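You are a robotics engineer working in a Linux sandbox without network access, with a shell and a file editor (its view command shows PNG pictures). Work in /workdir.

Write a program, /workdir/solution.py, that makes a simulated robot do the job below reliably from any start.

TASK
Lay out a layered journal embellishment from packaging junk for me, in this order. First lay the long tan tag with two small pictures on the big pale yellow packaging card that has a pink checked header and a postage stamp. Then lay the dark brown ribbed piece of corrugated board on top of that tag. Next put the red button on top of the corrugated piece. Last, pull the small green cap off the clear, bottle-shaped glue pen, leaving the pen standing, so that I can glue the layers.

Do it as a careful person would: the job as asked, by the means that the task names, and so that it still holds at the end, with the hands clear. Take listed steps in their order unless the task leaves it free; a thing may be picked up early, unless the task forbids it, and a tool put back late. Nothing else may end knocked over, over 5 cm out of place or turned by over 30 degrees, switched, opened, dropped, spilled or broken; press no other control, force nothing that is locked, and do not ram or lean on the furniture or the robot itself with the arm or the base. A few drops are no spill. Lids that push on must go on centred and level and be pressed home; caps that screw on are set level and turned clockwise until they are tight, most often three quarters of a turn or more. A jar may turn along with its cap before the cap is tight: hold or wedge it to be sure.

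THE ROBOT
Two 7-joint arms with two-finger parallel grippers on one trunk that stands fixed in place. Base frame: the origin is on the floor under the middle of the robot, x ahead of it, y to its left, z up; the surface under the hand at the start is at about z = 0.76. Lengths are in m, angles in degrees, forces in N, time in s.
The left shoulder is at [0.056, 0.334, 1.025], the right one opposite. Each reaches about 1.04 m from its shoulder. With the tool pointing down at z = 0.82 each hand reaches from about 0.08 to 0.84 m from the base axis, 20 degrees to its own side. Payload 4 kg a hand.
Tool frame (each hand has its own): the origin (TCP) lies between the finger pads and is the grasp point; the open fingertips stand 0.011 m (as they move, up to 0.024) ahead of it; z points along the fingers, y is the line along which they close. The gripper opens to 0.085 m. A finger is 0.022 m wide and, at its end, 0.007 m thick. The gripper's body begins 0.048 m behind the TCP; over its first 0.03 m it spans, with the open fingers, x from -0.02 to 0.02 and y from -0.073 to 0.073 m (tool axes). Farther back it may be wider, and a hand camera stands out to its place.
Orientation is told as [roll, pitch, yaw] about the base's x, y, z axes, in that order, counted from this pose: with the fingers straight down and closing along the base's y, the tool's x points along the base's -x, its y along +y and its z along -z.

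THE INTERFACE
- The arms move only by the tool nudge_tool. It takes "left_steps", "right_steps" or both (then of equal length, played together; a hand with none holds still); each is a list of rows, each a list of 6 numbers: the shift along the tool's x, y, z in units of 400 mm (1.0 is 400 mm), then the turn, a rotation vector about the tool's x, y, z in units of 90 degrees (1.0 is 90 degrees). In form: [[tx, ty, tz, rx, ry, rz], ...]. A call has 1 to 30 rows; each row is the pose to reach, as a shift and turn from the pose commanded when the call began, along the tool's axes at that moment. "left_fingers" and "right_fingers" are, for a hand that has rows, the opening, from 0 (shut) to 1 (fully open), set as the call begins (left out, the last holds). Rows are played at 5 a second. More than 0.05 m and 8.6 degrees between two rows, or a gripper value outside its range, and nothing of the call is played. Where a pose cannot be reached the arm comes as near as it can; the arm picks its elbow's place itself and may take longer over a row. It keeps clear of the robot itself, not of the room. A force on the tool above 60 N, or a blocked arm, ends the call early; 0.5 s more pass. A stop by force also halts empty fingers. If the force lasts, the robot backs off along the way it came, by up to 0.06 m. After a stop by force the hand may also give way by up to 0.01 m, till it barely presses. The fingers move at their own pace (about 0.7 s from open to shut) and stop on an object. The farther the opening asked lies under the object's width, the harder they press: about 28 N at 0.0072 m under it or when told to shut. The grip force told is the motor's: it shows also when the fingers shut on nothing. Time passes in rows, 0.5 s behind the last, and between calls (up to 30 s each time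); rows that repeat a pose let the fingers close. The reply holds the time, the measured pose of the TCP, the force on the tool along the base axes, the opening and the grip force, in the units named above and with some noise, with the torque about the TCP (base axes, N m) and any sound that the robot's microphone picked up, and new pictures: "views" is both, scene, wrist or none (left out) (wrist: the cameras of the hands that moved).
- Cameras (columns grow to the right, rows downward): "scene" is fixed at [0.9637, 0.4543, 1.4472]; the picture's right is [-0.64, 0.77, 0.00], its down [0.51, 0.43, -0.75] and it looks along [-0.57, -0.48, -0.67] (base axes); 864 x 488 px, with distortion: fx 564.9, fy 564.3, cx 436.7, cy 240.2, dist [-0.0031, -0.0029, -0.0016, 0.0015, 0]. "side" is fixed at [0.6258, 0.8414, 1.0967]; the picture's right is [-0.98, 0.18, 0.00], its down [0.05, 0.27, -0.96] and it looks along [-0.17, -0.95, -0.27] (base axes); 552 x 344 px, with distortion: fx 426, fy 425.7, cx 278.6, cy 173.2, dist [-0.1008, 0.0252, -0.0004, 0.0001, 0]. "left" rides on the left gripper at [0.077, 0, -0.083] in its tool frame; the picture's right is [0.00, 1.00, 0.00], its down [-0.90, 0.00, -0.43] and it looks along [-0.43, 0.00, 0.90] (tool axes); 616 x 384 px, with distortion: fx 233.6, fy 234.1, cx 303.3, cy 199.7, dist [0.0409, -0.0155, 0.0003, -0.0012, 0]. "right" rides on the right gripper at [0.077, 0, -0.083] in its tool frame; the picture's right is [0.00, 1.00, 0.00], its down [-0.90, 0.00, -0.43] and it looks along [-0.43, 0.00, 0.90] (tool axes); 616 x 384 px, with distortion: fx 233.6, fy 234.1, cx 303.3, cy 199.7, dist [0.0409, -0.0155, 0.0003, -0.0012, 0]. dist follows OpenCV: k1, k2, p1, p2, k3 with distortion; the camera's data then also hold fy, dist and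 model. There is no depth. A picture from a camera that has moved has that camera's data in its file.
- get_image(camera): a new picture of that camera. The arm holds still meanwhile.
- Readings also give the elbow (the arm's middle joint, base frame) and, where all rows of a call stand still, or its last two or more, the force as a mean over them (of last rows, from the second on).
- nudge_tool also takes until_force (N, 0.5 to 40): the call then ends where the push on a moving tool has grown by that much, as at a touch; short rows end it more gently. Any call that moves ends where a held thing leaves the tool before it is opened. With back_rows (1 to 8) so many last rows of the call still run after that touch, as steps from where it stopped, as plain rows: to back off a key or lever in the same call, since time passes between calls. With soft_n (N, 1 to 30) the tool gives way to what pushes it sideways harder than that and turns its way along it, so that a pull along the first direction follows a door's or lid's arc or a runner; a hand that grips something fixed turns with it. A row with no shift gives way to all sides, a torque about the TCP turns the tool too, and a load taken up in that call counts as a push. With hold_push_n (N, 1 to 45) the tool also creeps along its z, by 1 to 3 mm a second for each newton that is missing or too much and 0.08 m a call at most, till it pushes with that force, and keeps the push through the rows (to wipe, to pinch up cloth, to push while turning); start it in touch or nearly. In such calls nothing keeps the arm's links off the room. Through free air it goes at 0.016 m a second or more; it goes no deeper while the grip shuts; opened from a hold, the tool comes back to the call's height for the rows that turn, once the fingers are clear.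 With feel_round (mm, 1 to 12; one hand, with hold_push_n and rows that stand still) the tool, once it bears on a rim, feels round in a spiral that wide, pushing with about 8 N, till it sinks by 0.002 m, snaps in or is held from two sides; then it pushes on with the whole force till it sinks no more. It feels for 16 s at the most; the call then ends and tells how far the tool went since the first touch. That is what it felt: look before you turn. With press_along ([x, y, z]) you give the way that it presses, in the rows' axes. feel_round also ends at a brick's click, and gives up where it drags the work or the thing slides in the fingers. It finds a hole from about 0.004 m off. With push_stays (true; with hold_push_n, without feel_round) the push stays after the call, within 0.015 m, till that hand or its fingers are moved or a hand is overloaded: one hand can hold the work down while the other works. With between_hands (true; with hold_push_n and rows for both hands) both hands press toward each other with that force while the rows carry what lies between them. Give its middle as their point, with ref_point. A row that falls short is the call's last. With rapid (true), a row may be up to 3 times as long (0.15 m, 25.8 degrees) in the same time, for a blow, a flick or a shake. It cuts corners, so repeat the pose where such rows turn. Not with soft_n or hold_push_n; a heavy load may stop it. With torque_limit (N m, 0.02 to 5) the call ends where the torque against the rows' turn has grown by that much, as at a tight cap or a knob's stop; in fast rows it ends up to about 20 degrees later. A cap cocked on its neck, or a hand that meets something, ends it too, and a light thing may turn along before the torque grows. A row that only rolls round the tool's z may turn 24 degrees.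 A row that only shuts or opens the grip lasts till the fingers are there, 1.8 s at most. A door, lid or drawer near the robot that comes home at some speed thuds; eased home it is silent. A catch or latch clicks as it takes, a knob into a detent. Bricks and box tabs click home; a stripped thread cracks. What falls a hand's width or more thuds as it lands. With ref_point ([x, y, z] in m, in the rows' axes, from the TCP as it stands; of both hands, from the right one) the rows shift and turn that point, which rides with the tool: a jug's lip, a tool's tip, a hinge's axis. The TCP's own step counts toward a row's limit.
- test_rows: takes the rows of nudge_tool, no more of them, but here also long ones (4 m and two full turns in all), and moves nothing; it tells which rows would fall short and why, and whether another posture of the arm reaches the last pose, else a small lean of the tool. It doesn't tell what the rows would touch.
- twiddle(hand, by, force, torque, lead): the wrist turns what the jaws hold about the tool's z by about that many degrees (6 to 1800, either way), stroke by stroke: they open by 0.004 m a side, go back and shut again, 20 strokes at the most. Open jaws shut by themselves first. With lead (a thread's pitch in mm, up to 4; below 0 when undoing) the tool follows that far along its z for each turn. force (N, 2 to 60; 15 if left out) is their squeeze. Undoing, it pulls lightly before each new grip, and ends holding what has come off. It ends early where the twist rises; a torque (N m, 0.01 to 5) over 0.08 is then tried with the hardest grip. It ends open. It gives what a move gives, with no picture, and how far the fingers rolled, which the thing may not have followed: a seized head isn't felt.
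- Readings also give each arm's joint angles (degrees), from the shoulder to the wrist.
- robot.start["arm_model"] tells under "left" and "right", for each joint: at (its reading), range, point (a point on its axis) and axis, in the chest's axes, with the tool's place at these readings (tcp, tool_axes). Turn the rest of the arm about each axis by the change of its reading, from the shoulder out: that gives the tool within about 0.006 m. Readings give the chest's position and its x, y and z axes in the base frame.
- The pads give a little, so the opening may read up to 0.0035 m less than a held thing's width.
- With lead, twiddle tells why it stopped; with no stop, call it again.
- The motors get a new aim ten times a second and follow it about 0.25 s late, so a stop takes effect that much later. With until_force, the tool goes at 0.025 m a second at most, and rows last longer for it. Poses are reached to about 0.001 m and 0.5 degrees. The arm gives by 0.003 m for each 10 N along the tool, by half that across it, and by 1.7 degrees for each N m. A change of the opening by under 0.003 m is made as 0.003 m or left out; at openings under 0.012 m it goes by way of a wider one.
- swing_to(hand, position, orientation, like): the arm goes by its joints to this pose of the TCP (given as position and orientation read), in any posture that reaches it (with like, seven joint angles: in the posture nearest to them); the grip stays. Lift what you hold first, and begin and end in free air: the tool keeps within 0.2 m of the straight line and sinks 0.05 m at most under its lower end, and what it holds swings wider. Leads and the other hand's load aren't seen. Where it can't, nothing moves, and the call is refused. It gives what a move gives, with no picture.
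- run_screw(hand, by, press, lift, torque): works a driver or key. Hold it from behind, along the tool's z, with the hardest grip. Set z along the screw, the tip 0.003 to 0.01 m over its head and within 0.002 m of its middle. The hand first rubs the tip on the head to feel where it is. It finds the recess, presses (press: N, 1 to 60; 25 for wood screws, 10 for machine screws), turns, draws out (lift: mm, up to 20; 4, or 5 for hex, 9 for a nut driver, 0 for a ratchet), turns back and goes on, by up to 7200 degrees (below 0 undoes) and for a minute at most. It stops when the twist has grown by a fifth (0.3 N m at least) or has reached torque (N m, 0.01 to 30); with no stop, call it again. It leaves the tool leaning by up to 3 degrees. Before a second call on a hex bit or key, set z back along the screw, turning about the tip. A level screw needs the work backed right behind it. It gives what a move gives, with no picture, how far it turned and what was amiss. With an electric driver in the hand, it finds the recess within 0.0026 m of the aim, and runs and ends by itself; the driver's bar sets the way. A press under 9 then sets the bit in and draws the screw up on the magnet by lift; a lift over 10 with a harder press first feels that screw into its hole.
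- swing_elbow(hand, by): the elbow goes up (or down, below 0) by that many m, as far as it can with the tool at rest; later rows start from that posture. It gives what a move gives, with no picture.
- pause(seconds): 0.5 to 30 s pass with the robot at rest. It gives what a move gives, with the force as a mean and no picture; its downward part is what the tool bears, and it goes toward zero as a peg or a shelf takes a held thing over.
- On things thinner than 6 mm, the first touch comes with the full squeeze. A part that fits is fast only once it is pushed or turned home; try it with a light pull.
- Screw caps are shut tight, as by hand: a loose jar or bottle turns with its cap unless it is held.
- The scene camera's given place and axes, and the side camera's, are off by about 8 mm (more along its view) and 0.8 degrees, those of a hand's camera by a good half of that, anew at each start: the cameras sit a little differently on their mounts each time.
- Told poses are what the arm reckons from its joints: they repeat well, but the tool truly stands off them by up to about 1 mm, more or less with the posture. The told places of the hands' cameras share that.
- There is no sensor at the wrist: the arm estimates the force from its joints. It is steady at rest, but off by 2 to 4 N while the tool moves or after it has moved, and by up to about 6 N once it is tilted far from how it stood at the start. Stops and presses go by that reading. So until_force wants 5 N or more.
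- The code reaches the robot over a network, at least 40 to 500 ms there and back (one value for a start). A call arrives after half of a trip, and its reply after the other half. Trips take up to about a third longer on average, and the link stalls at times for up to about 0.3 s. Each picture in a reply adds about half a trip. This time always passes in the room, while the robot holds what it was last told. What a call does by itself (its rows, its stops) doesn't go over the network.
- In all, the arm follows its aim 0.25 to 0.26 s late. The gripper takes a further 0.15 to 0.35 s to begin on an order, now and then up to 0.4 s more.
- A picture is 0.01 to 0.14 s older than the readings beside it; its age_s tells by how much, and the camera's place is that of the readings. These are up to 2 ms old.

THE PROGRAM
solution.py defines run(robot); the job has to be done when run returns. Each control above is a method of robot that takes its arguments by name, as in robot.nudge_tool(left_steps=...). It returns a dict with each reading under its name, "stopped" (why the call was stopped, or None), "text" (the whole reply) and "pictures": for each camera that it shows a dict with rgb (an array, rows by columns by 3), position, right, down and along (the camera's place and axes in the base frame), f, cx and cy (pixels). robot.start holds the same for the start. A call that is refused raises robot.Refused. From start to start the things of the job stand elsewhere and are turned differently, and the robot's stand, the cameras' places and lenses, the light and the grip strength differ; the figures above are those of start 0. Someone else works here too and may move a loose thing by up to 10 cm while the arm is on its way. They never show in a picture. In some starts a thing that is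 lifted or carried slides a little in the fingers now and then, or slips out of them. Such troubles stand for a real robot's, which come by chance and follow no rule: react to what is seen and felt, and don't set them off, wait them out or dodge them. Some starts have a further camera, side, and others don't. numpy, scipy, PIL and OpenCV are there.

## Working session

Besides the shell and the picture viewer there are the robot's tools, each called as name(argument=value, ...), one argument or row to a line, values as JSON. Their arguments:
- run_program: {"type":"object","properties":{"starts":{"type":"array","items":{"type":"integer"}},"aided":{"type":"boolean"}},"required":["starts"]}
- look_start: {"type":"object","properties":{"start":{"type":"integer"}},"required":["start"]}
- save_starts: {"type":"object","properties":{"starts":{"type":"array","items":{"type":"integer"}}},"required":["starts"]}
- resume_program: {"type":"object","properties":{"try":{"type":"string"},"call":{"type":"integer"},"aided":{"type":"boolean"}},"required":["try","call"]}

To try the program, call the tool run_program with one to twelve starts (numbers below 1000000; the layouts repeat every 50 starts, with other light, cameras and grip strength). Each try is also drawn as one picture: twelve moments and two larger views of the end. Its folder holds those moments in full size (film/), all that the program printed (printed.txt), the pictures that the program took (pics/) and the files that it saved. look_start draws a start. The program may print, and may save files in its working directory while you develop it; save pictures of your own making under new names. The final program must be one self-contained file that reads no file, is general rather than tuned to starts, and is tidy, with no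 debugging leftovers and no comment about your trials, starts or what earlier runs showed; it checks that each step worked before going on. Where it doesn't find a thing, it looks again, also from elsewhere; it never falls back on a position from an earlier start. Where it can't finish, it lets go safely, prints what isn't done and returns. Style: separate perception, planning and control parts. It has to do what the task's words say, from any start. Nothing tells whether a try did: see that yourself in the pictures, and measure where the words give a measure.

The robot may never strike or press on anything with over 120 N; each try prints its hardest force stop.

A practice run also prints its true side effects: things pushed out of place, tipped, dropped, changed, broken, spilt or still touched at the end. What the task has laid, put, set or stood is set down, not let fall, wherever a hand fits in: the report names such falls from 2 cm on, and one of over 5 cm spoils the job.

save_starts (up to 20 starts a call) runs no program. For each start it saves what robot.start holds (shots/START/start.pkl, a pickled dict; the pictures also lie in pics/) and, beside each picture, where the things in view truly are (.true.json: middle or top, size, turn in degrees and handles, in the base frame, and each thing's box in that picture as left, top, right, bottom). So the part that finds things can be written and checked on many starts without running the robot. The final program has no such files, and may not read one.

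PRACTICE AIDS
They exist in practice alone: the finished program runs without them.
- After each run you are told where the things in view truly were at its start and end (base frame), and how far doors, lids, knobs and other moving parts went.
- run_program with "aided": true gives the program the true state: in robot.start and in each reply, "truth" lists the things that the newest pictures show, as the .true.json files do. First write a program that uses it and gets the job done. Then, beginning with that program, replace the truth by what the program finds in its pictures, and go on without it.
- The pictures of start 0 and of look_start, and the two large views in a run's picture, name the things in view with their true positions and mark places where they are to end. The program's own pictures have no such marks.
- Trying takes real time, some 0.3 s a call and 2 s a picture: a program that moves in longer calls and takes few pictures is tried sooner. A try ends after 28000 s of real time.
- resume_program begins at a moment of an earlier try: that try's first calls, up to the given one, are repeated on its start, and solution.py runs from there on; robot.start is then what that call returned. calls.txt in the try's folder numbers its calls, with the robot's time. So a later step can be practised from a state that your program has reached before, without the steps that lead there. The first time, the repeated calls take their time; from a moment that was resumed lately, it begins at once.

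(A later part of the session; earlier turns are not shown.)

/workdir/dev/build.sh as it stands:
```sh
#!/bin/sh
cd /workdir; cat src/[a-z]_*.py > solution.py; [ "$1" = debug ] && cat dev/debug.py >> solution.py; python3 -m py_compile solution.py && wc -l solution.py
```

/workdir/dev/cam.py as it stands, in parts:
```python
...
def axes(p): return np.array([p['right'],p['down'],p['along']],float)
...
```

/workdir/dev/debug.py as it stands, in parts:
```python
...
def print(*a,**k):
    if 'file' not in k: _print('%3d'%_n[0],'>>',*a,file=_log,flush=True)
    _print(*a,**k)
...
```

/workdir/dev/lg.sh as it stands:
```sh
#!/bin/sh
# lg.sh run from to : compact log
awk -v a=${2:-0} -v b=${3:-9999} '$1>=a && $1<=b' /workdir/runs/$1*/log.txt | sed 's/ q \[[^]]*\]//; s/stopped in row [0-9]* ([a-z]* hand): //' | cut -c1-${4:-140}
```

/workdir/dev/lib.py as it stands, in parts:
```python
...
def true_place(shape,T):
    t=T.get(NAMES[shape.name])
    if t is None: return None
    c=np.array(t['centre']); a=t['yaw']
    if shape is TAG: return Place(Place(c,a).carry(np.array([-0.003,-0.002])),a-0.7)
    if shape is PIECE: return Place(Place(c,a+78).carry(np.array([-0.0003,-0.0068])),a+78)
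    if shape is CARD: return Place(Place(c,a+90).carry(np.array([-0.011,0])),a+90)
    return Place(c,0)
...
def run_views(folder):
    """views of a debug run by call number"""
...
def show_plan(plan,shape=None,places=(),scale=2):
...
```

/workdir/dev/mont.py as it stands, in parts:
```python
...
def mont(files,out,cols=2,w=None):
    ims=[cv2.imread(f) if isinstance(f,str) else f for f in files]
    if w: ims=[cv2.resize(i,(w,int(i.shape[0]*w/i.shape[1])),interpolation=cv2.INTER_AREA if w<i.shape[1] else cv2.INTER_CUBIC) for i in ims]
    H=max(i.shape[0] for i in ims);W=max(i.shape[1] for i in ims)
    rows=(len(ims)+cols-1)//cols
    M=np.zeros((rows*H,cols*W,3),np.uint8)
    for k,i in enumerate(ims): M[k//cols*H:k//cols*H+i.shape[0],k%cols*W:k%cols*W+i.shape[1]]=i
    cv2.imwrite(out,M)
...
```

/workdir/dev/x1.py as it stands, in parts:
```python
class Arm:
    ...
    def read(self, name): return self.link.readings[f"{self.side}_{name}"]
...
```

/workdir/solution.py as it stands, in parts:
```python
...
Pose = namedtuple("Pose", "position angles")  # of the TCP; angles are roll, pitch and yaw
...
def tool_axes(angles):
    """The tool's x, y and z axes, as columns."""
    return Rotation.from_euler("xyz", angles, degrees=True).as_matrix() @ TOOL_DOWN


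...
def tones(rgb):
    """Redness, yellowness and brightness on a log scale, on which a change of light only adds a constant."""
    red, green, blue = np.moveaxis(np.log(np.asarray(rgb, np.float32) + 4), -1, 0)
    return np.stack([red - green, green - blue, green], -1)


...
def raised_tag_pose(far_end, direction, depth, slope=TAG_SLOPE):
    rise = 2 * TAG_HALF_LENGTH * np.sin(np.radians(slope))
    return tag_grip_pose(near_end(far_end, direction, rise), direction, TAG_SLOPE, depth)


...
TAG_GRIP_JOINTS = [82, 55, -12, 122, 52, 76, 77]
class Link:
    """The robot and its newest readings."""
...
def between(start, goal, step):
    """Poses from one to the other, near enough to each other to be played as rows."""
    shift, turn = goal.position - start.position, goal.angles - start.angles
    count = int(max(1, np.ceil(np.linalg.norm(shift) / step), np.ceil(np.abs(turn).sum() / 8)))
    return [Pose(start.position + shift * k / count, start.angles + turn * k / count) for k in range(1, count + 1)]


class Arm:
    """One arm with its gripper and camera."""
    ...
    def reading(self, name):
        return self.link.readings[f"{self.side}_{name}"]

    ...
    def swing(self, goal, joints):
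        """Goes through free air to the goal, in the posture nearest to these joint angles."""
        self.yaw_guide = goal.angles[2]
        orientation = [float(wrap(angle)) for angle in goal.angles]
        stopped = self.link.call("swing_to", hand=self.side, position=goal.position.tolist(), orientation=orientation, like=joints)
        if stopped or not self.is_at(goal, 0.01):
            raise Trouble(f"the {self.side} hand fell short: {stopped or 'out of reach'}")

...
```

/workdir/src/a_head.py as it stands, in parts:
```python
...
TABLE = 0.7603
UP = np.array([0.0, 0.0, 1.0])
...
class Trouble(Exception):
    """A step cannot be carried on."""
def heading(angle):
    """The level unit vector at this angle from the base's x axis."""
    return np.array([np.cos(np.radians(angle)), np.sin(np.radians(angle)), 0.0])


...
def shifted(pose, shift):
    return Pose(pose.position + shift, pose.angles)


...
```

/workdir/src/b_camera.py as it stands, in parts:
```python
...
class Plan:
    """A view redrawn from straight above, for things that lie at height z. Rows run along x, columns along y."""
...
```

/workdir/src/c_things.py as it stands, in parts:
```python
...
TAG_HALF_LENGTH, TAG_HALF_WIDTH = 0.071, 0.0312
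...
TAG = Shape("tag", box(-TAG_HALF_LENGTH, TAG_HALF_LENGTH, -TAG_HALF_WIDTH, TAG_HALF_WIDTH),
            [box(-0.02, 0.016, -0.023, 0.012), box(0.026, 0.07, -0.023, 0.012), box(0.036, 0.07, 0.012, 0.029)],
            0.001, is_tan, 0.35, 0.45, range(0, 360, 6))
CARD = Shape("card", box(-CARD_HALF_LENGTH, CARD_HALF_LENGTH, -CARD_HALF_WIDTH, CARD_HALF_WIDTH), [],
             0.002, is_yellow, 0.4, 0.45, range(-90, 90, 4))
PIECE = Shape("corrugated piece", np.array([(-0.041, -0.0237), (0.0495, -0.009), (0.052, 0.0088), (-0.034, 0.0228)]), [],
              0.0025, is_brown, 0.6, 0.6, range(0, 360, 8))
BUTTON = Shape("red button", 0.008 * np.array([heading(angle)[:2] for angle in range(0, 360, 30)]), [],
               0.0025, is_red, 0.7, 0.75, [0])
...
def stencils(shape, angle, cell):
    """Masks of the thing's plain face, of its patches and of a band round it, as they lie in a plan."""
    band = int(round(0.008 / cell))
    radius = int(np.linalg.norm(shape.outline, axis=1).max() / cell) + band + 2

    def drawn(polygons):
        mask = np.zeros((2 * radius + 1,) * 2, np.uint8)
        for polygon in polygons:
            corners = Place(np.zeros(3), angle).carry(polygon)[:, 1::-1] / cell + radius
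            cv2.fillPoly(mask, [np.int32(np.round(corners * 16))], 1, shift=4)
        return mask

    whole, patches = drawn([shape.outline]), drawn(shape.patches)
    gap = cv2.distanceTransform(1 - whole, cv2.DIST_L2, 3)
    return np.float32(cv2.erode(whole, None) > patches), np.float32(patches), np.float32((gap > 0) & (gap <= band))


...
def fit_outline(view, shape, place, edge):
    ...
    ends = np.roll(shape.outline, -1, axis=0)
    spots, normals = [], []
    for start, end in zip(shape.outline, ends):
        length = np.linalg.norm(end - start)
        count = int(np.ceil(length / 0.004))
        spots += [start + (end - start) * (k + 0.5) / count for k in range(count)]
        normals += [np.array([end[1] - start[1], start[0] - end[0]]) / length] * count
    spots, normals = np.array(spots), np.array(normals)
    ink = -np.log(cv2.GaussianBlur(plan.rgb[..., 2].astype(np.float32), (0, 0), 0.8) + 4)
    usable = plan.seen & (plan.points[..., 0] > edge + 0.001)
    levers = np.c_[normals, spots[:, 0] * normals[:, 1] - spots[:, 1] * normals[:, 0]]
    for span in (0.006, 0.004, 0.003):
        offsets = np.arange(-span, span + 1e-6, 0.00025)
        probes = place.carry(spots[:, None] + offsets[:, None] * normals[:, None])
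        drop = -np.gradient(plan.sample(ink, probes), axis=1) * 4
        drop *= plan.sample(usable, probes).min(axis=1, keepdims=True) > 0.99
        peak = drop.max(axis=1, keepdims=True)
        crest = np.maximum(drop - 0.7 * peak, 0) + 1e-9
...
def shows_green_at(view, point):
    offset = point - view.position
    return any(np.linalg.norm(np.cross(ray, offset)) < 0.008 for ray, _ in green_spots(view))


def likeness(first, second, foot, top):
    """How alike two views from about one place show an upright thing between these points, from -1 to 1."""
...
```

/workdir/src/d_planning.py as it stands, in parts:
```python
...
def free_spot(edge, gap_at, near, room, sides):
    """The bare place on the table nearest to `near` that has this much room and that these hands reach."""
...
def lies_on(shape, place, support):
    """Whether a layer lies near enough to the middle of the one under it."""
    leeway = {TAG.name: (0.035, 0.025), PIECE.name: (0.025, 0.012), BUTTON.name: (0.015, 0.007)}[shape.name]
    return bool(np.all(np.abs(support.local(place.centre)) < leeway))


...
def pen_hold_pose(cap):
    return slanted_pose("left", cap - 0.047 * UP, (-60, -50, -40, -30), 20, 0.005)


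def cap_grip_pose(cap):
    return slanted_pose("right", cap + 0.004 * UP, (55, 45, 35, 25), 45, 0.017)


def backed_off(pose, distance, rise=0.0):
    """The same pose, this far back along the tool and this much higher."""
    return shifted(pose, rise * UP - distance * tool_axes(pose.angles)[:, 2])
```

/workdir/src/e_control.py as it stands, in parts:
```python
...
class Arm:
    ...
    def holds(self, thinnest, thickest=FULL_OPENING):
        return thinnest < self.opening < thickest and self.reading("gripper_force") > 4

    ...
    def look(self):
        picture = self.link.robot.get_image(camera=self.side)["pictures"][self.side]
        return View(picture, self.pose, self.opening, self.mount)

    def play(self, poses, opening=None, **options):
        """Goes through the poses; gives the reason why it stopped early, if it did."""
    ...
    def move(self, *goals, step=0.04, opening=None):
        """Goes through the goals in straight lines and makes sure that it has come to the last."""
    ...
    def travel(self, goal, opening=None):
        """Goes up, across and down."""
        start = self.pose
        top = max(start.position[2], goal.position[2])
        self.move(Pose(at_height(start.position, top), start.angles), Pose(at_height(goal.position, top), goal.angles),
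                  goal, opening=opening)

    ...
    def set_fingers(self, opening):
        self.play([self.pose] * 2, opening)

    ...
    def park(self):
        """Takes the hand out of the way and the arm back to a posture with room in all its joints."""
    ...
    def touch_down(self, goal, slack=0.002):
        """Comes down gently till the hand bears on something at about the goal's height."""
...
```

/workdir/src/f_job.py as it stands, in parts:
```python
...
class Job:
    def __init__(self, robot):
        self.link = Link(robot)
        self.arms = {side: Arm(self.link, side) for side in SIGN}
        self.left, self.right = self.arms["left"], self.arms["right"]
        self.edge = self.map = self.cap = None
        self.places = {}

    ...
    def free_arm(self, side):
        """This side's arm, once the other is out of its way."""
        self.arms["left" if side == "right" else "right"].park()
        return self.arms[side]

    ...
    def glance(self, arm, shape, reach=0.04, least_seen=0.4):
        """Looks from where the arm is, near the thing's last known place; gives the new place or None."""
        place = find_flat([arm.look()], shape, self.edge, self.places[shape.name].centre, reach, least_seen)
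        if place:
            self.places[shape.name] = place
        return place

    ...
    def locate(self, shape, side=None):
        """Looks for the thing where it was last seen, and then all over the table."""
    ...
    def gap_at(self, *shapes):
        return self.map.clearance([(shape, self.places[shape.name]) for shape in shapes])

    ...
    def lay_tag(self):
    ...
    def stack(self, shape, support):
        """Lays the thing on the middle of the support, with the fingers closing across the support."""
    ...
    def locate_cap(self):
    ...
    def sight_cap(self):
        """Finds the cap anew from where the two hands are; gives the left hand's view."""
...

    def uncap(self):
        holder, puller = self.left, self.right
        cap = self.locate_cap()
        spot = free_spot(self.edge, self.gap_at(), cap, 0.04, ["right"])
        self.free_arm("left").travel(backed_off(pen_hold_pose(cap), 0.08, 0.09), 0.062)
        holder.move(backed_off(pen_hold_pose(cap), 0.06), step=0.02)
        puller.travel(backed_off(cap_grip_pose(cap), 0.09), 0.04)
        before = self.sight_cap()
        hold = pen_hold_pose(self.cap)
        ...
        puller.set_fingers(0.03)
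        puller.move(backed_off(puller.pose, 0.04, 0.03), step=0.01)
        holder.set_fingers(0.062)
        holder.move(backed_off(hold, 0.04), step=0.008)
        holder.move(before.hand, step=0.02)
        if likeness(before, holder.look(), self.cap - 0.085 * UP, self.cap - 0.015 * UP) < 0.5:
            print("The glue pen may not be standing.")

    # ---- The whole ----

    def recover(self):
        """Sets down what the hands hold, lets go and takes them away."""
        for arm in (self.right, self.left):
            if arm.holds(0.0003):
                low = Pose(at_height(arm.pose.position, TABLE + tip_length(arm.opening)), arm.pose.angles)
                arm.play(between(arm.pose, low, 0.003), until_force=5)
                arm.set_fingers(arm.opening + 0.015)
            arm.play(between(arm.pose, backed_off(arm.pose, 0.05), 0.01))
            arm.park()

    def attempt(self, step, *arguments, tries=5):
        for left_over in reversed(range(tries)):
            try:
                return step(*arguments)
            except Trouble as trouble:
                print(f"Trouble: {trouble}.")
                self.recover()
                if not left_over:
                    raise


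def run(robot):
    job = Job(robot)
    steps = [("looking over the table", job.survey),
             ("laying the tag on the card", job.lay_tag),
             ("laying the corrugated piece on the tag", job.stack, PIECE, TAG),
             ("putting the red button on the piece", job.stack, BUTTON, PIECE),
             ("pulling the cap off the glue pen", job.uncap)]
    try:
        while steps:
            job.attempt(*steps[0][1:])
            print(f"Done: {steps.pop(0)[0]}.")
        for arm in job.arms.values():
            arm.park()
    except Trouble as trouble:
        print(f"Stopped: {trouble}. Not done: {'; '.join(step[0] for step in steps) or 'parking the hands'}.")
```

```bash
cd /workdir; python3 - <<'EOF'
s=open('src/f_job.py').read()
old=s[s.index("    def uncap(self):"):s.index("    # ---- The whole ----")]
new='''    def hold_pen(self):
        """Takes the pen's body in the left hand, with the right one waiting near the cap."""
        holder, puller = self.left, self.right
        cap = self.locate_cap()
        self.free_arm("left").travel(backed_off(pen_hold_pose(cap), 0.08, 0.09), 0.062)
        holder.move(backed_off(pen_hold_pose(cap), 0.06), step=0.02)
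        puller.travel(backed_off(cap_grip_pose(cap), 0.09), 0.04)
        self.standing_pen = self.sight_cap()
        hold = pen_hold_pose(self.cap)
        holder.move(backed_off(hold, 0.04), hold, step=0.008)
        puller.move(backed_off(cap_grip_pose(self.cap), 0.04), step=0.02)
        self.sight_cap()
        holder.set_fingers(0.027)
        if not holder.holds(0.026, 0.04):
            raise Trouble("the fingers did not get hold of the pen")

    def pull_cap(self):
        self.hold_pen()
        self.sight_cap()
        puller = self.right
        puller.move(cap_grip_pose(self.cap), step=0.006)
        puller.set_fingers(0.004)
        if not puller.holds(0.008, 0.017):
            raise Trouble("the fingers did not get hold of the cap")
        grip = puller.pose
        puller.play([shifted(grip, rise * UP) for rise in (*np.arange(0.003, 0.02, 0.003), 0.026, 0.034)])
        if shows_green_at(self.left.look(), self.cap):
            raise Trouble("the cap stayed on the pen")

    def put_cap_down(self):
        """Stands the cap on a bare part of the table and lets go of the pen."""
        holder, puller = self.left, self.right
        if puller.holds(0.008):
            grip = puller.pose
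            spot = free_spot(self.edge, self.gap_at(), self.cap, 0.04, ["right"])
            rest = shifted(cap_grip_pose(self.cap), spot + 0.008 * UP - self.cap)
            puller.move(shifted(grip, 0.07 * heading(grip.angles[2])), shifted(rest, 0.03 * UP), step=0.025)
            puller.touch_down(rest, slack=0.004)
            puller.set_fingers(0.03)
        puller.move(backed_off(puller.pose, 0.04, 0.03), step=0.01, opening=0.03)
        if holder.holds(0.026):
            holder.set_fingers(0.062)
            holder.move(backed_off(holder.pose, 0.04), step=0.008)
            holder.move(self.standing_pen.hand, step=0.02)
            if likeness(self.standing_pen, holder.look(), self.cap - 0.085 * UP, self.cap - 0.015 * UP) < 0.5:
                print("The glue pen may not be standing as it did.")

'''
s=s.replace(old,new)
s=s.replace("self.edge = self.map = self.cap = None","self.edge = self.map = self.cap = self.standing_pen = None")
s=s.replace('''             ("pulling the cap off the glue pen", job.uncap)]''','''             ("pulling the cap off the glue pen", job.pull_cap),
             ("setting the cap down", job.put_cap_down),
             ("checking the layers and clearing the hands", job.finish)]''')
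s=s.replace('''        for arm in job.arms.values():
            arm.park()
    except Trouble as trouble:
        print(f"Stopped: {trouble}. Not done: {'; '.join(step[0] for step in steps) or 'parking the hands'}.")''','''    except Trouble as trouble:
        print(f"Stopped: {trouble}. Not done: {'; '.join(step[0] for step in steps)}.")''')
s=s.replace('''    def recover(self):''','''    def finish(self):
        """Makes sure that the layers still lie as they were laid, and takes the hands away."""
        card = self.locate(CARD, "left")
        tag, piece, button = (self.glance(self.left, shape) for shape in (TAG, PIECE, BUTTON))
        if not (tag and lies_on(TAG, tag, card)):
            self.lay_tag()
        if not (tag and piece and lies_on(PIECE, piece, tag)):
            self.stack(PIECE, TAG)
        if not (piece and button and lies_on(BUTTON, button, piece)):
            self.stack(BUTTON, PIECE)
        self.free_arm("left").park()

    def recover(self):''')
open('src/f_job.py','w').write(s)
EOF
dev/build.sh debug
```

```text
1322 solution.py
```

run_program(
  starts=[0,1,2,3],
  aided=true,
)

```text
start 0: the program ran to its end; ended at 314 s after 115 calls; force stops 0; side effects: none; picture: runs/019_start0/film.png
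truly, at the start (base frame, m): finished kraft tag middle [0.383, -0.174, 0.761], turned -24.0 degrees; cream hang card with a checked header middle [0.677, 0.145, 0.762], turned -85.0 degrees; piece of inked corrugated board middle [0.406, 0.082, 0.761], turned -157.0 degrees; red button middle [0.518, 0.261, 0.761], turned 160.0 degrees; glue pen middle [0.736, 0.032, 0.818], turned -116.0 degrees; blue button middle [0.465, 0.27, 0.761], turned -90.0 degrees; barcode flap of the game carton middle [0.639, 0.352, 0.772], turned to -0.0 degrees (shut -5.0, open 150.0); blue side tab of the game carton middle [0.667, 0.269, 0.772], turned to -0.0 degrees (shut -5.0, open 150.0); strip of white gauze middle [0.595, -0.28, 0.761], its own corners [[0.573, -0.21, 0.761], [0.581, -0.355, 0.76], [0.617, -0.353, 0.76], [0.607, -0.206, 0.762]], 96% lying open; long white offcut middle [0.674, 0.436, 0.76], turned -89.0 degrees; plain white card middle [0.703, 0.157, 0.76], turned -97.0 degrees; rose-gold stapler middle [0.679, -0.061, 0.774], turned 13.0 degrees; staple magazine middle [0.677, -0.05, 0.774], turned to -0.0 degrees (shut 0.0, open 4.0); strip of peeled liner middle [0.7, -0.18, 0.76], turned -90.0 degrees; stapler arm middle [0.68, -0.028, 0.774], turned to -0.0 degrees (shut 0.0, open 7.0); cap of the glue pen middle [0.735, 0.031, 0.871], turned -116.0 degrees
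truly, at the end (base frame, m): finished kraft tag middle [0.323, -0.146, 0.761], turned -36.0 degrees; cream hang card with a checked header middle [0.677, 0.145, 0.762], turned -85.0 degrees; piece of inked corrugated board middle [0.406, 0.082, 0.761], turned -157.0 degrees; red button middle [0.518, 0.261, 0.761], turned 160.0 degrees; glue pen middle [0.736, 0.032, 0.818], turned -116.0 degrees; short white slip of paper middle [0.55, -0.45, 0.76], its own corners [[0.541, -0.439, 0.76], [0.557, -0.461, 0.76], [0.562, -0.458, 0.76], [0.562, -0.458, 0.76]], 100% lying open; blue button middle [0.465, 0.27, 0.761], turned -90.0 degrees; barcode flap of the game carton middle [0.639, 0.352, 0.772], turned to -0.0 degrees (shut -5.0, open 150.0); strip of white gauze middle [0.595, -0.28, 0.761], its own corners [[0.573, -0.21, 0.761], [0.581, -0.355, 0.76], [0.617, -0.353, 0.76], [0.607, -0.206, 0.762]], 96% lying open; long white offcut middle [0.674, 0.436, 0.76], turned -89.0 degrees; blank manila tag middle [0.66, 0.55, 0.76], turned -84.0 degrees; blue side tab of the game carton middle [0.667, 0.269, 0.772], turned to -0.0 degrees (shut -5.0, open 150.0); punch lever middle [0.755, -0.37, 0.81], turned to -0.0 degrees (shut 0.0, open 22.0); one-hole punch middle [0.74, -0.37, 0.78], turned -90.0 degrees
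truly, parts that move: barcode flap of the game carton turns from -5 (shut) to 150 (open) degrees: -0 at the start, -0 to -0 on the way, -0 at the end; blue side tab of the game carton turns from -5 (shut) to 150 (open) degrees: -0 at the start, -0 to -0 on the way, -0 at the end; staple magazine turns from 0 (shut) to 4 (open) degrees: -0 at the start, -0 to -0 on the way, -0 at the end; stapler arm turns from 0 (shut) to 7 (open) degrees: -0 at the start, -0 to -0 on the way, -0 at the end; punch lever turns from 0 (shut) to 22 (open) degrees: -0 at the start, -0 to -0 on the way, -0 at the end
Done: looking over the table.
Trouble: the tag is no longer where it was.
Trouble: the tag is no longer where it was.
Trouble: the tag is no longer where it was.
Trouble: the tag is no longer where it was.
Trouble: the tag is no longer where it was.
Stopped: the tag is no longer where it was. Not done: laying the tag on the card; laying the corrugated piece on the tag; putting the red button on the piece; pulling the cap off the glue pen; setting the cap down; checking the layers and clearing the hands.

start 1: the program ran to its end; ended at 347 s after 169 calls; force stops 0; side effects: none; picture: runs/019_start1/film.png
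truly, at the start (base frame, m): finished kraft tag middle [0.533, -0.178, 0.761], turned 150.0 degrees; cream hang card with a checked header middle [0.727, 0.145, 0.762], turned -85.0 degrees; piece of inked corrugated board middle [0.459, 0.124, 0.761], turned -48.0 degrees; red button middle [0.434, -0.139, 0.761], turned 161.0 degrees; glue pen middle [0.786, 0.032, 0.818], turned -116.0 degrees; blue button middle [0.515, 0.27, 0.761], turned -90.0 degrees; blue side tab of the game carton middle [0.716, 0.269, 0.772], turned to -0.0 degrees (shut -5.0, open 150.0); barcode flap of the game carton middle [0.689, 0.352, 0.772], turned to -0.0 degrees (shut -5.0, open 150.0); plain white card middle [0.753, 0.158, 0.76], turned -97.0 degrees; cap of the glue pen middle [0.785, 0.031, 0.871], turned -116.0 degrees; strip of white gauze middle [0.645, -0.28, 0.761], its own corners [[0.623, -0.21, 0.761], [0.631, -0.355, 0.76], [0.667, -0.352, 0.76], [0.657, -0.206, 0.762]], 96% lying open; windmill postage stamp middle [0.803, 0.177, 0.763], turned -86.0 degrees; stapler arm middle [0.73, -0.028, 0.774], turned to -0.0 degrees (shut 0.0, open 7.0); plum-headed sticker card sealed in its sleeve middle [0.824, 0.177, 0.761], turned -132.0 degrees; staple magazine middle [0.727, -0.05, 0.774], turned to -0.0 degrees (shut 0.0, open 4.0); long white offcut middle [0.724, 0.436, 0.76], turned -89.0 degrees
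truly, at the end (base frame, m): finished kraft tag middle [0.711, 0.147, 0.762], turned -174.0 degrees; cream hang card with a checked header middle [0.728, 0.145, 0.762], turned -85.0 degrees; piece of inked corrugated board middle [0.716, 0.153, 0.764], turned -72.0 degrees; red button middle [0.715, 0.147, 0.767], turned -142.0 degrees; glue pen middle [0.787, 0.032, 0.818], turned -115.0 degrees; short white slip of paper middle [0.6, -0.45, 0.76], its own corners [[0.591, -0.439, 0.76], [0.608, -0.461, 0.76], [0.612, -0.458, 0.76], [0.612, -0.458, 0.76]], 100% lying open; blue button middle [0.515, 0.27, 0.761], turned -90.0 degrees; barcode flap of the game carton middle [0.689, 0.352, 0.771], turned to -0.6 degrees (shut -5.0, open 150.0); long white offcut middle [0.724, 0.436, 0.76], turned -89.0 degrees; blank manila tag middle [0.71, 0.55, 0.76], turned -84.0 degrees; blue side tab of the game carton middle [0.717, 0.269, 0.771], turned to -0.3 degrees (shut -5.0, open 150.0)
truly, parts that move: blue side tab of the game carton turns from -5 (shut) to 150 (open) degrees: -0 at the start, -0.3 to -0 on the way, -0.3 at the end; barcode flap of the game carton turns from -5 (shut) to 150 (open) degrees: -0 at the start, -0.6 to -0 on the way, -0.6 at the end; stapler arm turns from 0 (shut) to 7 (open) degrees: -0 at the start, -0 to -0 on the way, -0 at the end; staple magazine turns from 0 (shut) to 4 (open) degrees: -0 at the start, -0 to -0 on the way, -0 at the end; punch lever turns from 0 (shut) to 22 (open) degrees: -0 at the start, -0 to -0 on the way, -0 at the end
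Done: looking over the table.
Done: laying the tag on the card.
Done: laying the corrugated piece on the tag.
Done: putting the red button on the piece.
Done: pulling the cap off the glue pen.
Done: setting the cap down.
Done: checking the layers and clearing the hands.

start 2: the program ran to its end; ended at 258 s after 105 calls; force stops 0; side effects: none; picture: runs/019_start2/film.png
truly, at the start (base frame, m): finished kraft tag middle [0.362, -0.156, 0.761], turned -13.0 degrees; cream hang card with a checked header middle [0.677, 0.145, 0.762], turned -85.0 degrees; piece of inked corrugated board middle [0.418, 0.221, 0.761], turned 176.0 degrees; red button middle [0.307, -0.06, 0.761], turned 90.0 degrees; glue pen middle [0.736, 0.032, 0.818], turned -116.0 degrees; blue button middle [0.465, 0.27, 0.761], turned -90.0 degrees; strip of white gauze middle [0.595, -0.28, 0.761], its own corners [[0.573, -0.21, 0.761], [0.581, -0.355, 0.76], [0.617, -0.352, 0.76], [0.607, -0.206, 0.762]], 96% lying open; rose-gold stapler middle [0.679, -0.061, 0.774], turned 13.0 degrees; staple magazine middle [0.677, -0.05, 0.774], turned to -0.0 degrees (shut 0.0, open 4.0); stapler arm middle [0.68, -0.028, 0.774], turned to -0.0 degrees (shut 0.0, open 7.0); cap of the glue pen middle [0.735, 0.031, 0.871], turned -116.0 degrees; strip of peeled liner middle [0.7, -0.18, 0.76], turned -90.0 degrees; brown kraft card middle [0.71, -0.039, 0.76], turned -56.0 degrees; blue side tab of the game carton middle [0.666, 0.269, 0.772], turned to -0.0 degrees (shut -5.0, open 150.0); barcode flap of the game carton middle [0.639, 0.352, 0.772], turned to -0.0 degrees (shut -5.0, open 150.0); plain white card middle [0.703, 0.158, 0.76], turned -97.0 degrees
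truly, at the end (base frame, m): finished kraft tag middle [0.325, -0.219, 0.761], turned -40.0 degrees; cream hang card with a checked header middle [0.677, 0.145, 0.762], turned -85.0 degrees; piece of inked corrugated board middle [0.418, 0.221, 0.761], turned 176.0 degrees; red button middle [0.307, -0.06, 0.761], turned 90.0 degrees; glue pen middle [0.736, 0.032, 0.818], turned -116.0 degrees; short white slip of paper middle [0.55, -0.45, 0.76], its own corners [[0.541, -0.439, 0.76], [0.558, -0.461, 0.76], [0.562, -0.458, 0.76], [0.562, -0.458, 0.76]], 100% lying open; blue button middle [0.465, 0.27, 0.761], turned -90.0 degrees; barcode flap of the game carton middle [0.639, 0.352, 0.772], turned to -0.0 degrees (shut -5.0, open 150.0); strip of white gauze middle [0.595, -0.28, 0.761], its own corners [[0.573, -0.21, 0.761], [0.581, -0.355, 0.76], [0.617, -0.352, 0.76], [0.607, -0.206, 0.762]], 96% lying open; long white offcut middle [0.674, 0.436, 0.76], turned -89.0 degrees; blank manila tag middle [0.66, 0.55, 0.76], turned -84.0 degrees; blue side tab of the game carton middle [0.666, 0.269, 0.772], turned to -0.0 degrees (shut -5.0, open 150.0); punch lever middle [0.755, -0.37, 0.81], turned to -0.0 degrees (shut 0.0, open 22.0); one-hole punch middle [0.74, -0.37, 0.78], turned -90.0 degrees
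truly, parts that move: staple magazine turns from 0 (shut) to 4 (open) degrees: -0 at the start, -0 to -0 on the way, -0 at the end; stapler arm turns from 0 (shut) to 7 (open) degrees: -0 at the start, -0 to -0 on the way, -0 at the end; blue side tab of the game carton turns from -5 (shut) to 150 (open) degrees: -0 at the start, -0 to -0 on the way, -0 at the end; barcode flap of the game carton turns from -5 (shut) to 150 (open) degrees: -0 at the start, -0 to -0 on the way, -0 at the end; punch lever turns from 0 (shut) to 22 (open) degrees: -0 at the start, -0 to -0 on the way, -0 at the end
Done: looking over the table.
Trouble: swing_to was refused: it found no way there; nothing moved.
Trouble: swing_to was refused: it found no way there; nothing moved.
Trouble: swing_to was refused: it found no way there; nothing moved.
Trouble: swing_to was refused: it found no way there; nothing moved.
Trouble: swing_to was refused: it found no way there; nothing moved.
Stopped: swing_to was refused: it found no way there; nothing moved. Not done: laying the tag on the card; laying the corrugated piece on the tag; putting the red button on the piece; pulling the cap off the glue pen; setting the cap down; checking the layers and clearing the hands.

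start 3: the program ran to its end; ended at 825 s after 368 calls; force stops 0; side effects: none; picture: runs/019_start3/film.png
truly, at the start (base frame, m): finished kraft tag middle [0.513, -0.299, 0.761], turned -117.0 degrees; cream hang card with a checked header middle [0.727, 0.145, 0.762], turned -85.0 degrees; piece of inked corrugated board middle [0.58, 0.306, 0.761], turned -89.0 degrees; red button middle [0.595, 0.051, 0.761], turned -5.0 degrees; glue pen middle [0.786, 0.032, 0.818], turned -116.0 degrees; blue button middle [0.515, 0.27, 0.761], turned -90.0 degrees; strip of white gauze middle [0.645, -0.28, 0.761], its own corners [[0.623, -0.21, 0.761], [0.631, -0.355, 0.76], [0.667, -0.353, 0.76], [0.657, -0.206, 0.762]], 96% lying open; rose-gold stapler middle [0.729, -0.061, 0.774], turned 13.0 degrees; staple magazine middle [0.727, -0.05, 0.774], turned to -0.0 degrees (shut 0.0, open 4.0); strip of peeled liner middle [0.75, -0.18, 0.76], turned -90.0 degrees; barcode flap of the game carton middle [0.689, 0.352, 0.772], turned to -0.0 degrees (shut -5.0, open 150.0); stapler arm middle [0.73, -0.028, 0.774], turned to -0.0 degrees (shut 0.0, open 7.0); blue side tab of the game carton middle [0.717, 0.269, 0.772], turned to -0.0 degrees (shut -5.0, open 150.0); cap of the glue pen middle [0.785, 0.031, 0.871], turned -116.0 degrees; brown kraft card middle [0.76, -0.039, 0.76], turned -56.0 degrees; short white slip of paper middle [0.6, -0.45, 0.76], its own corners [[0.591, -0.439, 0.76], [0.607, -0.461, 0.76], [0.612, -0.458, 0.76], [0.612, -0.458, 0.76]], 100% lying open
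truly, at the end (base frame, m): finished kraft tag middle [0.717, 0.144, 0.763], turned 7.0 degrees; cream hang card with a checked header middle [0.728, 0.146, 0.762], turned -85.0 degrees; piece of inked corrugated board middle [0.713, 0.151, 0.764], turned -69.0 degrees; red button middle [0.71, 0.144, 0.767], turned 1.0 degrees; glue pen middle [0.786, 0.032, 0.818], turned -116.0 degrees; short white slip of paper middle [0.6, -0.45, 0.76], its own corners [[0.591, -0.439, 0.76], [0.607, -0.461, 0.76], [0.612, -0.458, 0.76], [0.612, -0.458, 0.76]], 100% lying open; blue button middle [0.515, 0.27, 0.761], turned -90.0 degrees; strip of white gauze middle [0.645, -0.28, 0.761], its own corners [[0.623, -0.21, 0.761], [0.631, -0.355, 0.76], [0.667, -0.353, 0.76], [0.657, -0.206, 0.762]], 96% lying open; barcode flap of the game carton middle [0.689, 0.352, 0.771], turned to -0.3 degrees (shut -5.0, open 150.0); long white offcut middle [0.724, 0.436, 0.76], turned -89.0 degrees; blank manila tag middle [0.71, 0.55, 0.76], turned -84.0 degrees; blue side tab of the game carton middle [0.717, 0.269, 0.771], turned to -0.1 degrees (shut -5.0, open 150.0)
truly, parts that move: staple magazine turns from 0 (shut) to 4 (open) degrees: -0 at the start, -0 to -0 on the way, -0 at the end; barcode flap of the game carton turns from -5 (shut) to 150 (open) degrees: -0 at the start, -0.3 to -0 on the way, -0.3 at the end; stapler arm turns from 0 (shut) to 7 (open) degrees: -0 at the start, -0 to -0 on the way, -0 at the end; blue side tab of the game carton turns from -5 (shut) to 150 (open) degrees: -0 at the start, -0.1 to -0 on the way, -0.1 at the end; punch lever turns from 0 (shut) to 22 (open) degrees: -0 at the start, -0 to -0 on the way, -0 at the end; narrow dust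 flap of the white box turns from 155 (shut) to 0 (open) degrees: -0 at the start, -0 to -0 on the way, -0 at the end
Done: looking over the table.
Done: laying the tag on the card.
Done: laying the corrugated piece on the tag.
Trouble: the red button was not found.
Trouble: the red button was not found.
Trouble: the red button was not found.
Trouble: the red button was not found.
Trouble: the red button was not found.
Stopped: the red button was not found. Not done: putting the red button on the piece; pulling the cap off the glue pen; setting the cap down; checking the layers and clearing the hands.
```

```bash
cd /workdir; grep -E "find|>>|plan|~|mount|edge" runs/019_start0/log.txt | head -30 | cut -c1-130; echo; dev/lg.sh 019_start0 50 56 ; echo; dev/lg.sh 019_start2 40 48;  echo; grep -E "find red|>>" runs/019_start3/log.txt | head -16 | cut -c1-130
```

```text
 10    mount [-7.5  0.6  3. ] [ 0.05  0.29 -0.13] 774
 20    mount [2.1 0.3 1.2] [-0.13  0.2   0.17] 620
 20    edge 0.29890803143429584
 26    find tag 0.27 [0.38, -0.174, 0.76] 336 err [-1.1, 0.2] -0.0
 26    find card 0.27 [0.669, 0.145, 0.76] 6 err [2.0, -0.1] 0.6
 26    find corrugated piece 0.27 [0.399, 0.082, 0.76] 281 err [-0.9, -0.2] -0.2
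 26    find red button 0.27 [0.516, 0.26, 0.76] -0 err [-2.3, -1.2] 0.0
 26    find cap [0.734, 0.0302, 0.8677] err [-1.0, -0.8, -3.3]
 26 >> Done: looking over the table.
 28    find card 0.14 [0.67, 0.145, 0.76] 5 err [2.8, -0.1] 0.1
 32    find tag 0.14 [0.379, -0.175, 0.76] 336 err [-1.0, -0.6] -0.1
 34    find tag 0.14 [0.38, -0.175, 0.76] 336 err [-1.0, -0.2] -0.1
 34    plan ('right', 0.04, [[0.38, -0.175, 516.391], [0.329, -0.142, 498.391]])
 36    find tag 0.04 [0.38, -0.175, 0.76] 336 err [-0.1, -0.2] -0.1
 39 t121 touch_down<push_tag<bring_tag_to_edge r [0.4615, -0.2099, 0.7824] [0, 0, 156] Fz 2.5 w 0.0405 0.8 q [20, 37, 5, 111, -6, 
 40 t124 push_tag<bring_tag_to_edge<lay_tag r [0.391, -0.1971, 0.7823] [0, 0, 138] Fz 3.9 w 0.0408 0.2 q [29, 33, 10, 123, -13, 25
 40       ~ finished kraft [0.324, -0.147, 0.761] -36.0 0 [0.76, 0.763]
 41 t126 move<push_tag<bring_tag_to_edge r [0.3909, -0.1974, 0.8115] [0, 0, 138] Fz -1.1 w 0.0405 0.1 q [30, 29, 12, 122, -12, 30,
 43    find tag 0.14 [0.321, -0.147, 0.76] 324 err [0.9, 0.0] -1.0
 46    find tag 0.02 none
 46 >> Trouble: the tag is no longer where it was.
 53    find card 0.14 [0.67, 0.146, 0.76] 5 err [2.9, 0.1] -0.0
 57    find tag 0.14 [0.321, -0.147, 0.76] 324 err [1.0, -0.3] -1.0
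 59    find tag 0.14 [0.321, -0.147, 0.76] 324 err [1.0, -0.3] -1.0
 62    find tag 0.02 none
 62 >> Trouble: the tag is no longer where it was.
 69    find card 0.14 [0.671, 0.145, 0.76] 5 err [3.2, -0.1] 0.0
 73    find tag 0.14 [0.321, -0.147, 0.76] 324 err [1.1, -0.3] -1.0
 75    find tag 0.14 [0.321, -0.147, 0.76] 324 err [1.1, -0.0] -0.9
 78    find tag 0.02 none

 50 t150 recover<attempt<run l [0.3997, 0.4405, 1.0509] [0, 0, 120] Fz -1.2 w 0.0853 0.1 
 51 t152 swing<park<recover l [0.3998, 0.4399, 1.0002] [0, 0, 120] Fz 2.5 w 0.0853 0.1 
 52 t156 move<travel<look_over l [0.6275, 0.157, 0.9153] [0, 0, 163] Fz 1.1 w 0.0853 0.2 
 53    find card 0.14 [0.67, 0.146, 0.76] 5 err [2.9, 0.1] -0.0
 54 t158 park<free_arm<look_over l [0.4993, 0.1572, 0.971] [0, 0, 163] Fz 0.3 w 0.0853 0.0 
 55 t163 swing<park<free_arm l [0.3997, 0.4398, 0.9998] [0, 0, 120] Fz -0.1 w 0.0853 0.0 
 56 t167 move<travel<look_over r [0.2859, -0.1712, 0.9165] [0, 0, -145] Fz 1.3 w 0.0853 0.0 

 40 t124 push_tag<bring_tag_to_edge<lay_tag r [0.3525, -0.1874, 0.7772] [0, 0, -130] Fz 3.6 w 0.0664 0.9 
 40       ~ finished kraft [0.325, -0.219, 0.761] -40.0 0 [0.76, 0.763]
 41 t125 move<push_tag<bring_tag_to_edge r [0.3525, -0.1874, 0.8064] [0, 0, -130] Fz 0.8 w 0.0664 0.1 
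 42 t128 move<travel<look_over r [0.2877, -0.2365, 0.9173] [0, 0, -158] Fz 1.5 w 0.0852 0.1 
 43    find tag 0.14 [0.324, -0.219, 0.76] 320 err [0.9, 0.9] -0.5
 44 t128 swing<grip_tag<lay_tag r [0.2877, -0.2365, 0.9173] [0, 0, -158] Fz 1.5 w 0.0852 0.1 
 44 >> Trouble: swing_to was refused: it found no way there; nothing moved.
 45 t131 recover<attempt<run r [0.2881, -0.2364, 0.9677] [0, 0, -157] Fz -0.9 w 0.0852 0.1 
 46 t132 park<recover<attempt r [0.2878, -0.2366, 0.9702] [0, 0, -157] Fz -0.8 w 0.0852 0.1 
 47 t137 swing<park<recover r [0.3995, -0.44, 1.0001] [0, 0, -120] Fz 0.9 w 0.0852 0.1 
 48 t139 recover<attempt<run l [0.4002, 0.4402, 1.0506] [0, 0, 120] Fz -1.4 w 0.0852 0.1 

 26    find red button 0.27 [0.594, 0.05, 0.76] -0 err [-0.9, -1.2] 0.0
 26 >> Done: looking over the table.
 76 >> Done: laying the tag on the card.
 99 >> Done: laying the corrugated piece on the tag.
103    find red button 0.14 [0.595, 0.05, 0.76] 0 err [-0.1, -1.0] 0.0
109    find red button 0.04 [0.594, 0.05, 0.76] 0 err [-0.9, -1.0] 0.0
124    find red button 0.14 none
126    find red button 0.14 none
128    find red button 0.14 none
136    find red button 0.27 none
146    find red button 0.27 none
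158    find red button 0.27 none
169    find red button 0.27 none
169 >> Trouble: the red button was not found.
181    find red button 0.27 [0.706, 0.144, 0.76] 0 err [-3.7, -0.1] 0.0
183    find red button 0.14 none
```

```bash
cd /workdir; sed -n '/^ 44 /,/^ 47 /p' runs/019_start0/log.txt | cut -c1-170; cat > /tmp/a.py <<'EOF'
exec(open('/workdir/dev/lib.py').read())
V=run_views('/workdir/runs/019_start0')
v=V[46]; t=true_place(TAG,v.T)
p=Plan(v,t.centre,0.1,TABLE+0.001)
print(v.table_tone, v.position)
ims=[v.rgb[...,::-1],show_plan(p,TAG,[t],1.5)]
V=run_views('/workdir/runs/019_start3')
for n in (124,126):
    v=V[n]; t=true_place(BUTTON,v.T); p=Plan(v,t.centre,0.05,TABLE+0.008)
    ims.append(show_plan(p,BUTTON,[t],3)); print(v.table_tone,[np.round(l[45:56:2,50],2) for l in p.colour],[np.round(l[62:70:2,50],2) for l in p.colour])
mont(ims,'/tmp/m.png',2)
EOF
python3 /tmp/a.py; ls runs/019_start0/film
```

```text
 44 t136 swing<grip_tag<lay_tag r [0.2215, -0.088, 0.8933] [-70, 0, 54] Fz -0.2 w 0.0848 0.1 q [87, 52, -19, 111, 47, 93, 93] 
 45 t138 move<grip_tag<lay_tag r [0.2218, -0.0885, 0.8122] [-70, 0, 53] Fz -0.5 w 0.032 0.1 q [88, 63, -17, 109, 50, 87, 87] 
 46    find tag 0.02 none
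 46 >> Trouble: the tag is no longer where it was.
 47 t141 recover<attempt<run r [0.1839, -0.0601, 0.8293] [-70, 0, 53] Fz -1.1 w 0.032 0.0 q [91, 62, -19, 102, 46, 94, 90] 
[0.0988 0.1122 5.1761] [ 0.1188 -0.1051  0.8469]
[0.1018 0.0741 5.0562] [array([0.69, 0.7 , 0.67, 0.66, 0.67, 0.63], dtype=float32), array([0.13, 0.15, 0.12, 0.14, 0.11, 0.14], dtype=float32), array([0.72, 0.79, 0.72, 0.73, 0.67, 0.66], dtype=float32)] [array([0.12, 0.14, 0.12, 0.09], dtype=float32), array([0.31, 0.29, 0.31, 0.32], dtype=float32), array([0.93, 0.88, 0.81, 0.78], dtype=float32)]
[0.1024 0.0746 5.0626] [array([0.68, 0.69, 0.66, 0.64, 0.64, 0.58], dtype=float32), array([0.11, 0.14, 0.15, 0.16, 0.12, 0.12], dtype=float32), array([0.72, 0.74, 0.7 , 0.68, 0.66, 0.68], dtype=float32)] [array([0.11, 0.11, 0.1 , 0.1 ], dtype=float32), array([0.28, 0.29, 0.3 , 0.3 ], dtype=float32), array([0.86, 0.78, 0.75, 0.75], dtype=float32)]
00_0s.png
01_22s.png
02_37s.png
03_58s.png
04_106s.png
05_118s.png
06_149s.png
07_167s.png
08_204s.png
09_245s.png
10_273s.png
11_314s.png
```

View /tmp/m.png

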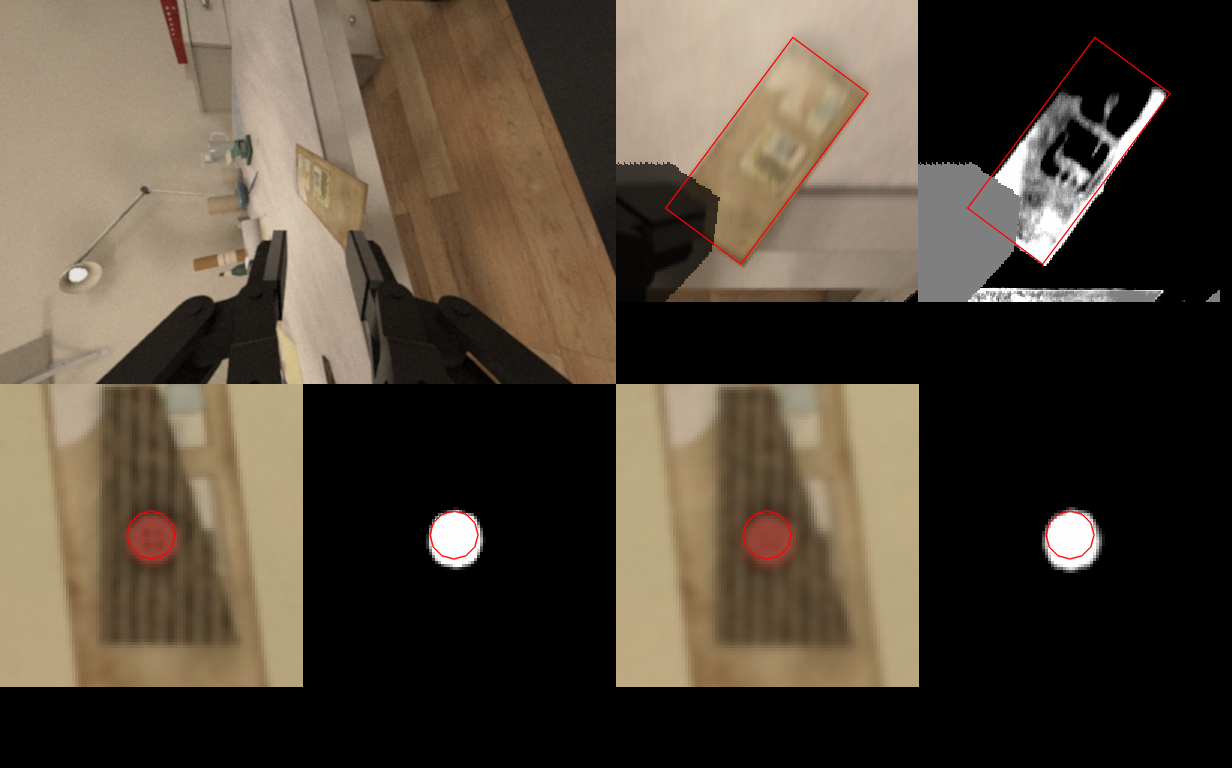

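```bash
cd /workdir; python3 - <<'EOF'
s=open('src/c_things.py').read()
s=s.replace("band = int(round(0.008 / cell))","band = int(round(0.01 / cell))").replace("np.float32((gap > 0) & (gap <= band))","np.float32((gap > 0.002 / cell - 0.1) & (gap <= band))")
s=s.replace('''    ink = -np.log(cv2.GaussianBlur(plan.rgb[..., 2].astype(np.float32), (0, 0), 0.8) + 4)
''','''    ink = tones(cv2.GaussianBlur(plan.rgb.astype(np.float32), (0, 0), 0.8)) @ (1, 1, -1)
''')
open('src/c_things.py','w').write(s)
EOF
cat src/[a-e]_*.py > solution.py; cat >> solution.py <<'EOF'

def run(robot):
    link=Link(robot); L,R=Arm(link,'left'),Arm(link,'right')
    R.park(); L.park()
    stage=Pose(np.array([0.33,-0.17,0.93]),np.array([-70,0,45.]))
    R.swing(stage,TAG_GRIP_JOINTS); print(R.reading('joint angles'))
    edge=0.2995
    first=True
    for direction in (-56,-50,-44,-38,-32):
        line=''
        for y in (-0.32,-0.28,-0.24,-0.2,-0.16,-0.12,-0.08,-0.04):
            far=np.array([edge+0.023,y,TABLE+0.001])+TAG_HALF_LENGTH*heading(direction)
            pose=raised_tag_pose(far,direction,0.02,0); before=shifted(pose,-0.035*heading(direction))
            up=shifted(raised_tag_pose(far,direction,0.02),0.016*UP)
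            land=shifted(raised_tag_pose(np.array([0.733,0.15,TABLE+0.002]),5,0.02),0.016*UP-0.17*heading(5))
            poses=[R.pose]
            for g,st in ((shifted(before,0.05*UP),0.04),(before,0.03),(pose,0.04),(up,0.04),(land,0.05)):
                poses+=between(poses[-1],g,st)
            start=poses[0]; axes=tool_axes(start.angles)
            rows=[np.r_[axes.T@(p.position-start.position)/0.4,Rotation.from_matrix(axes.T@tool_axes(p.angles)).as_rotvec(degrees=True)/90].tolist() for p in poses[1:31]]
            r=robot.test_rows(right_steps=rows)
            print(direction,y,len(rows),r['text'][:230].replace('\n',' '),file=open('t.txt','a'))
EOF
```

```text
(no output)
```

run_program(
  starts=[2],
  aided=true,
)

```text
start 2: the program ran to its end; ended at 25 s after 43 calls; force stops 0; side effects: none; picture: runs/020_start2/film.png
truly, at the start (base frame, m): finished kraft tag middle [0.362, -0.156, 0.761], turned -13.0 degrees; cream hang card with a checked header middle [0.677, 0.145, 0.762], turned -85.0 degrees; piece of inked corrugated board middle [0.418, 0.221, 0.761], turned 176.0 degrees; red button middle [0.307, -0.06, 0.761], turned 90.0 degrees; glue pen middle [0.736, 0.032, 0.818], turned -116.0 degrees; blue button middle [0.465, 0.27, 0.761], turned -90.0 degrees; strip of white gauze middle [0.595, -0.28, 0.761], its own corners [[0.573, -0.21, 0.761], [0.581, -0.355, 0.76], [0.617, -0.352, 0.76], [0.607, -0.206, 0.762]], 96% lying open; rose-gold stapler middle [0.679, -0.061, 0.774], turned 13.0 degrees; staple magazine middle [0.677, -0.05, 0.774], turned to -0.0 degrees (shut 0.0, open 4.0); stapler arm middle [0.68, -0.028, 0.774], turned to -0.0 degrees (shut 0.0, open 7.0); cap of the glue pen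 middle [0.735, 0.031, 0.871], turned -116.0 degrees; strip of peeled liner middle [0.7, -0.18, 0.76], turned -90.0 degrees; brown kraft card middle [0.71, -0.039, 0.76], turned -56.0 degrees; blue side tab of the game carton middle [0.666, 0.269, 0.772], turned to -0.0 degrees (shut -5.0, open 150.0); barcode flap of the game carton middle [0.639, 0.352, 0.772], turned to -0.0 degrees (shut -5.0, open 150.0); plain white card middle [0.703, 0.158, 0.76], turned -97.0 degrees
truly, at the end (base frame, m): finished kraft tag middle [0.362, -0.156, 0.761], turned -13.0 degrees; cream hang card with a checked header middle [0.677, 0.145, 0.762], turned -85.0 degrees; piece of inked corrugated board middle [0.418, 0.221, 0.761], turned 176.0 degrees; red button middle [0.307, -0.06, 0.761], turned 90.0 degrees; glue pen middle [0.736, 0.032, 0.818], turned -116.0 degrees; blue button middle [0.465, 0.27, 0.761], turned -90.0 degrees; strip of white gauze middle [0.595, -0.28, 0.761], its own corners [[0.573, -0.21, 0.761], [0.581, -0.355, 0.76], [0.617, -0.352, 0.76], [0.607, -0.206, 0.762]], 96% lying open; barcode flap of the game carton middle [0.639, 0.352, 0.772], turned to -0.0 degrees (shut -5.0, open 150.0); long white offcut middle [0.674, 0.436, 0.76], turned -89.0 degrees; blank manila tag middle [0.66, 0.55, 0.76], turned -84.0 degrees; blue side tab of the game carton middle [0.666, 0.269, 0.772], turned to -0.0 degrees (shut -5.0, open 150.0); rose-gold stapler middle [0.679, -0.061, 0.774], turned 13.0 degrees; short white slip of paper middle [0.55, -0.45, 0.76], its own corners [[0.541, -0.439, 0.76], [0.558, -0.461, 0.76], [0.562, -0.458, 0.76], [0.562, -0.458, 0.76]], 100% lying open; staple magazine middle [0.677, -0.05, 0.774], turned to -0.0 degrees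 (shut 0.0, open 4.0); strip of peeled liner middle [0.7, -0.18, 0.76], turned -90.0 degrees; stapler arm middle [0.68, -0.028, 0.774], turned to -0.0 degrees (shut 0.0, open 7.0)
truly, parts that move: staple magazine turns from 0 (shut) to 4 (open) degrees: -0 at the start, -0 to -0 on the way, -0 at the end; stapler arm turns from 0 (shut) to 7 (open) degrees: -0 at the start, -0 to -0 on the way, -0 at the end; blue side tab of the game carton turns from -5 (shut) to 150 (open) degrees: -0 at the start, -0 to -0 on the way, -0 at the end; barcode flap of the game carton turns from -5 (shut) to 150 (open) degrees: -0 at the start, -0 to -0 on the way, -0 at the end; punch lever turns from 0 (shut) to 22 (open) degrees: -0 at the start, -0 to -0 on the way, -0 at the end
[66.9, 44.0, -17.9, 120.7, 55.4, 89.5, 96.9]
```

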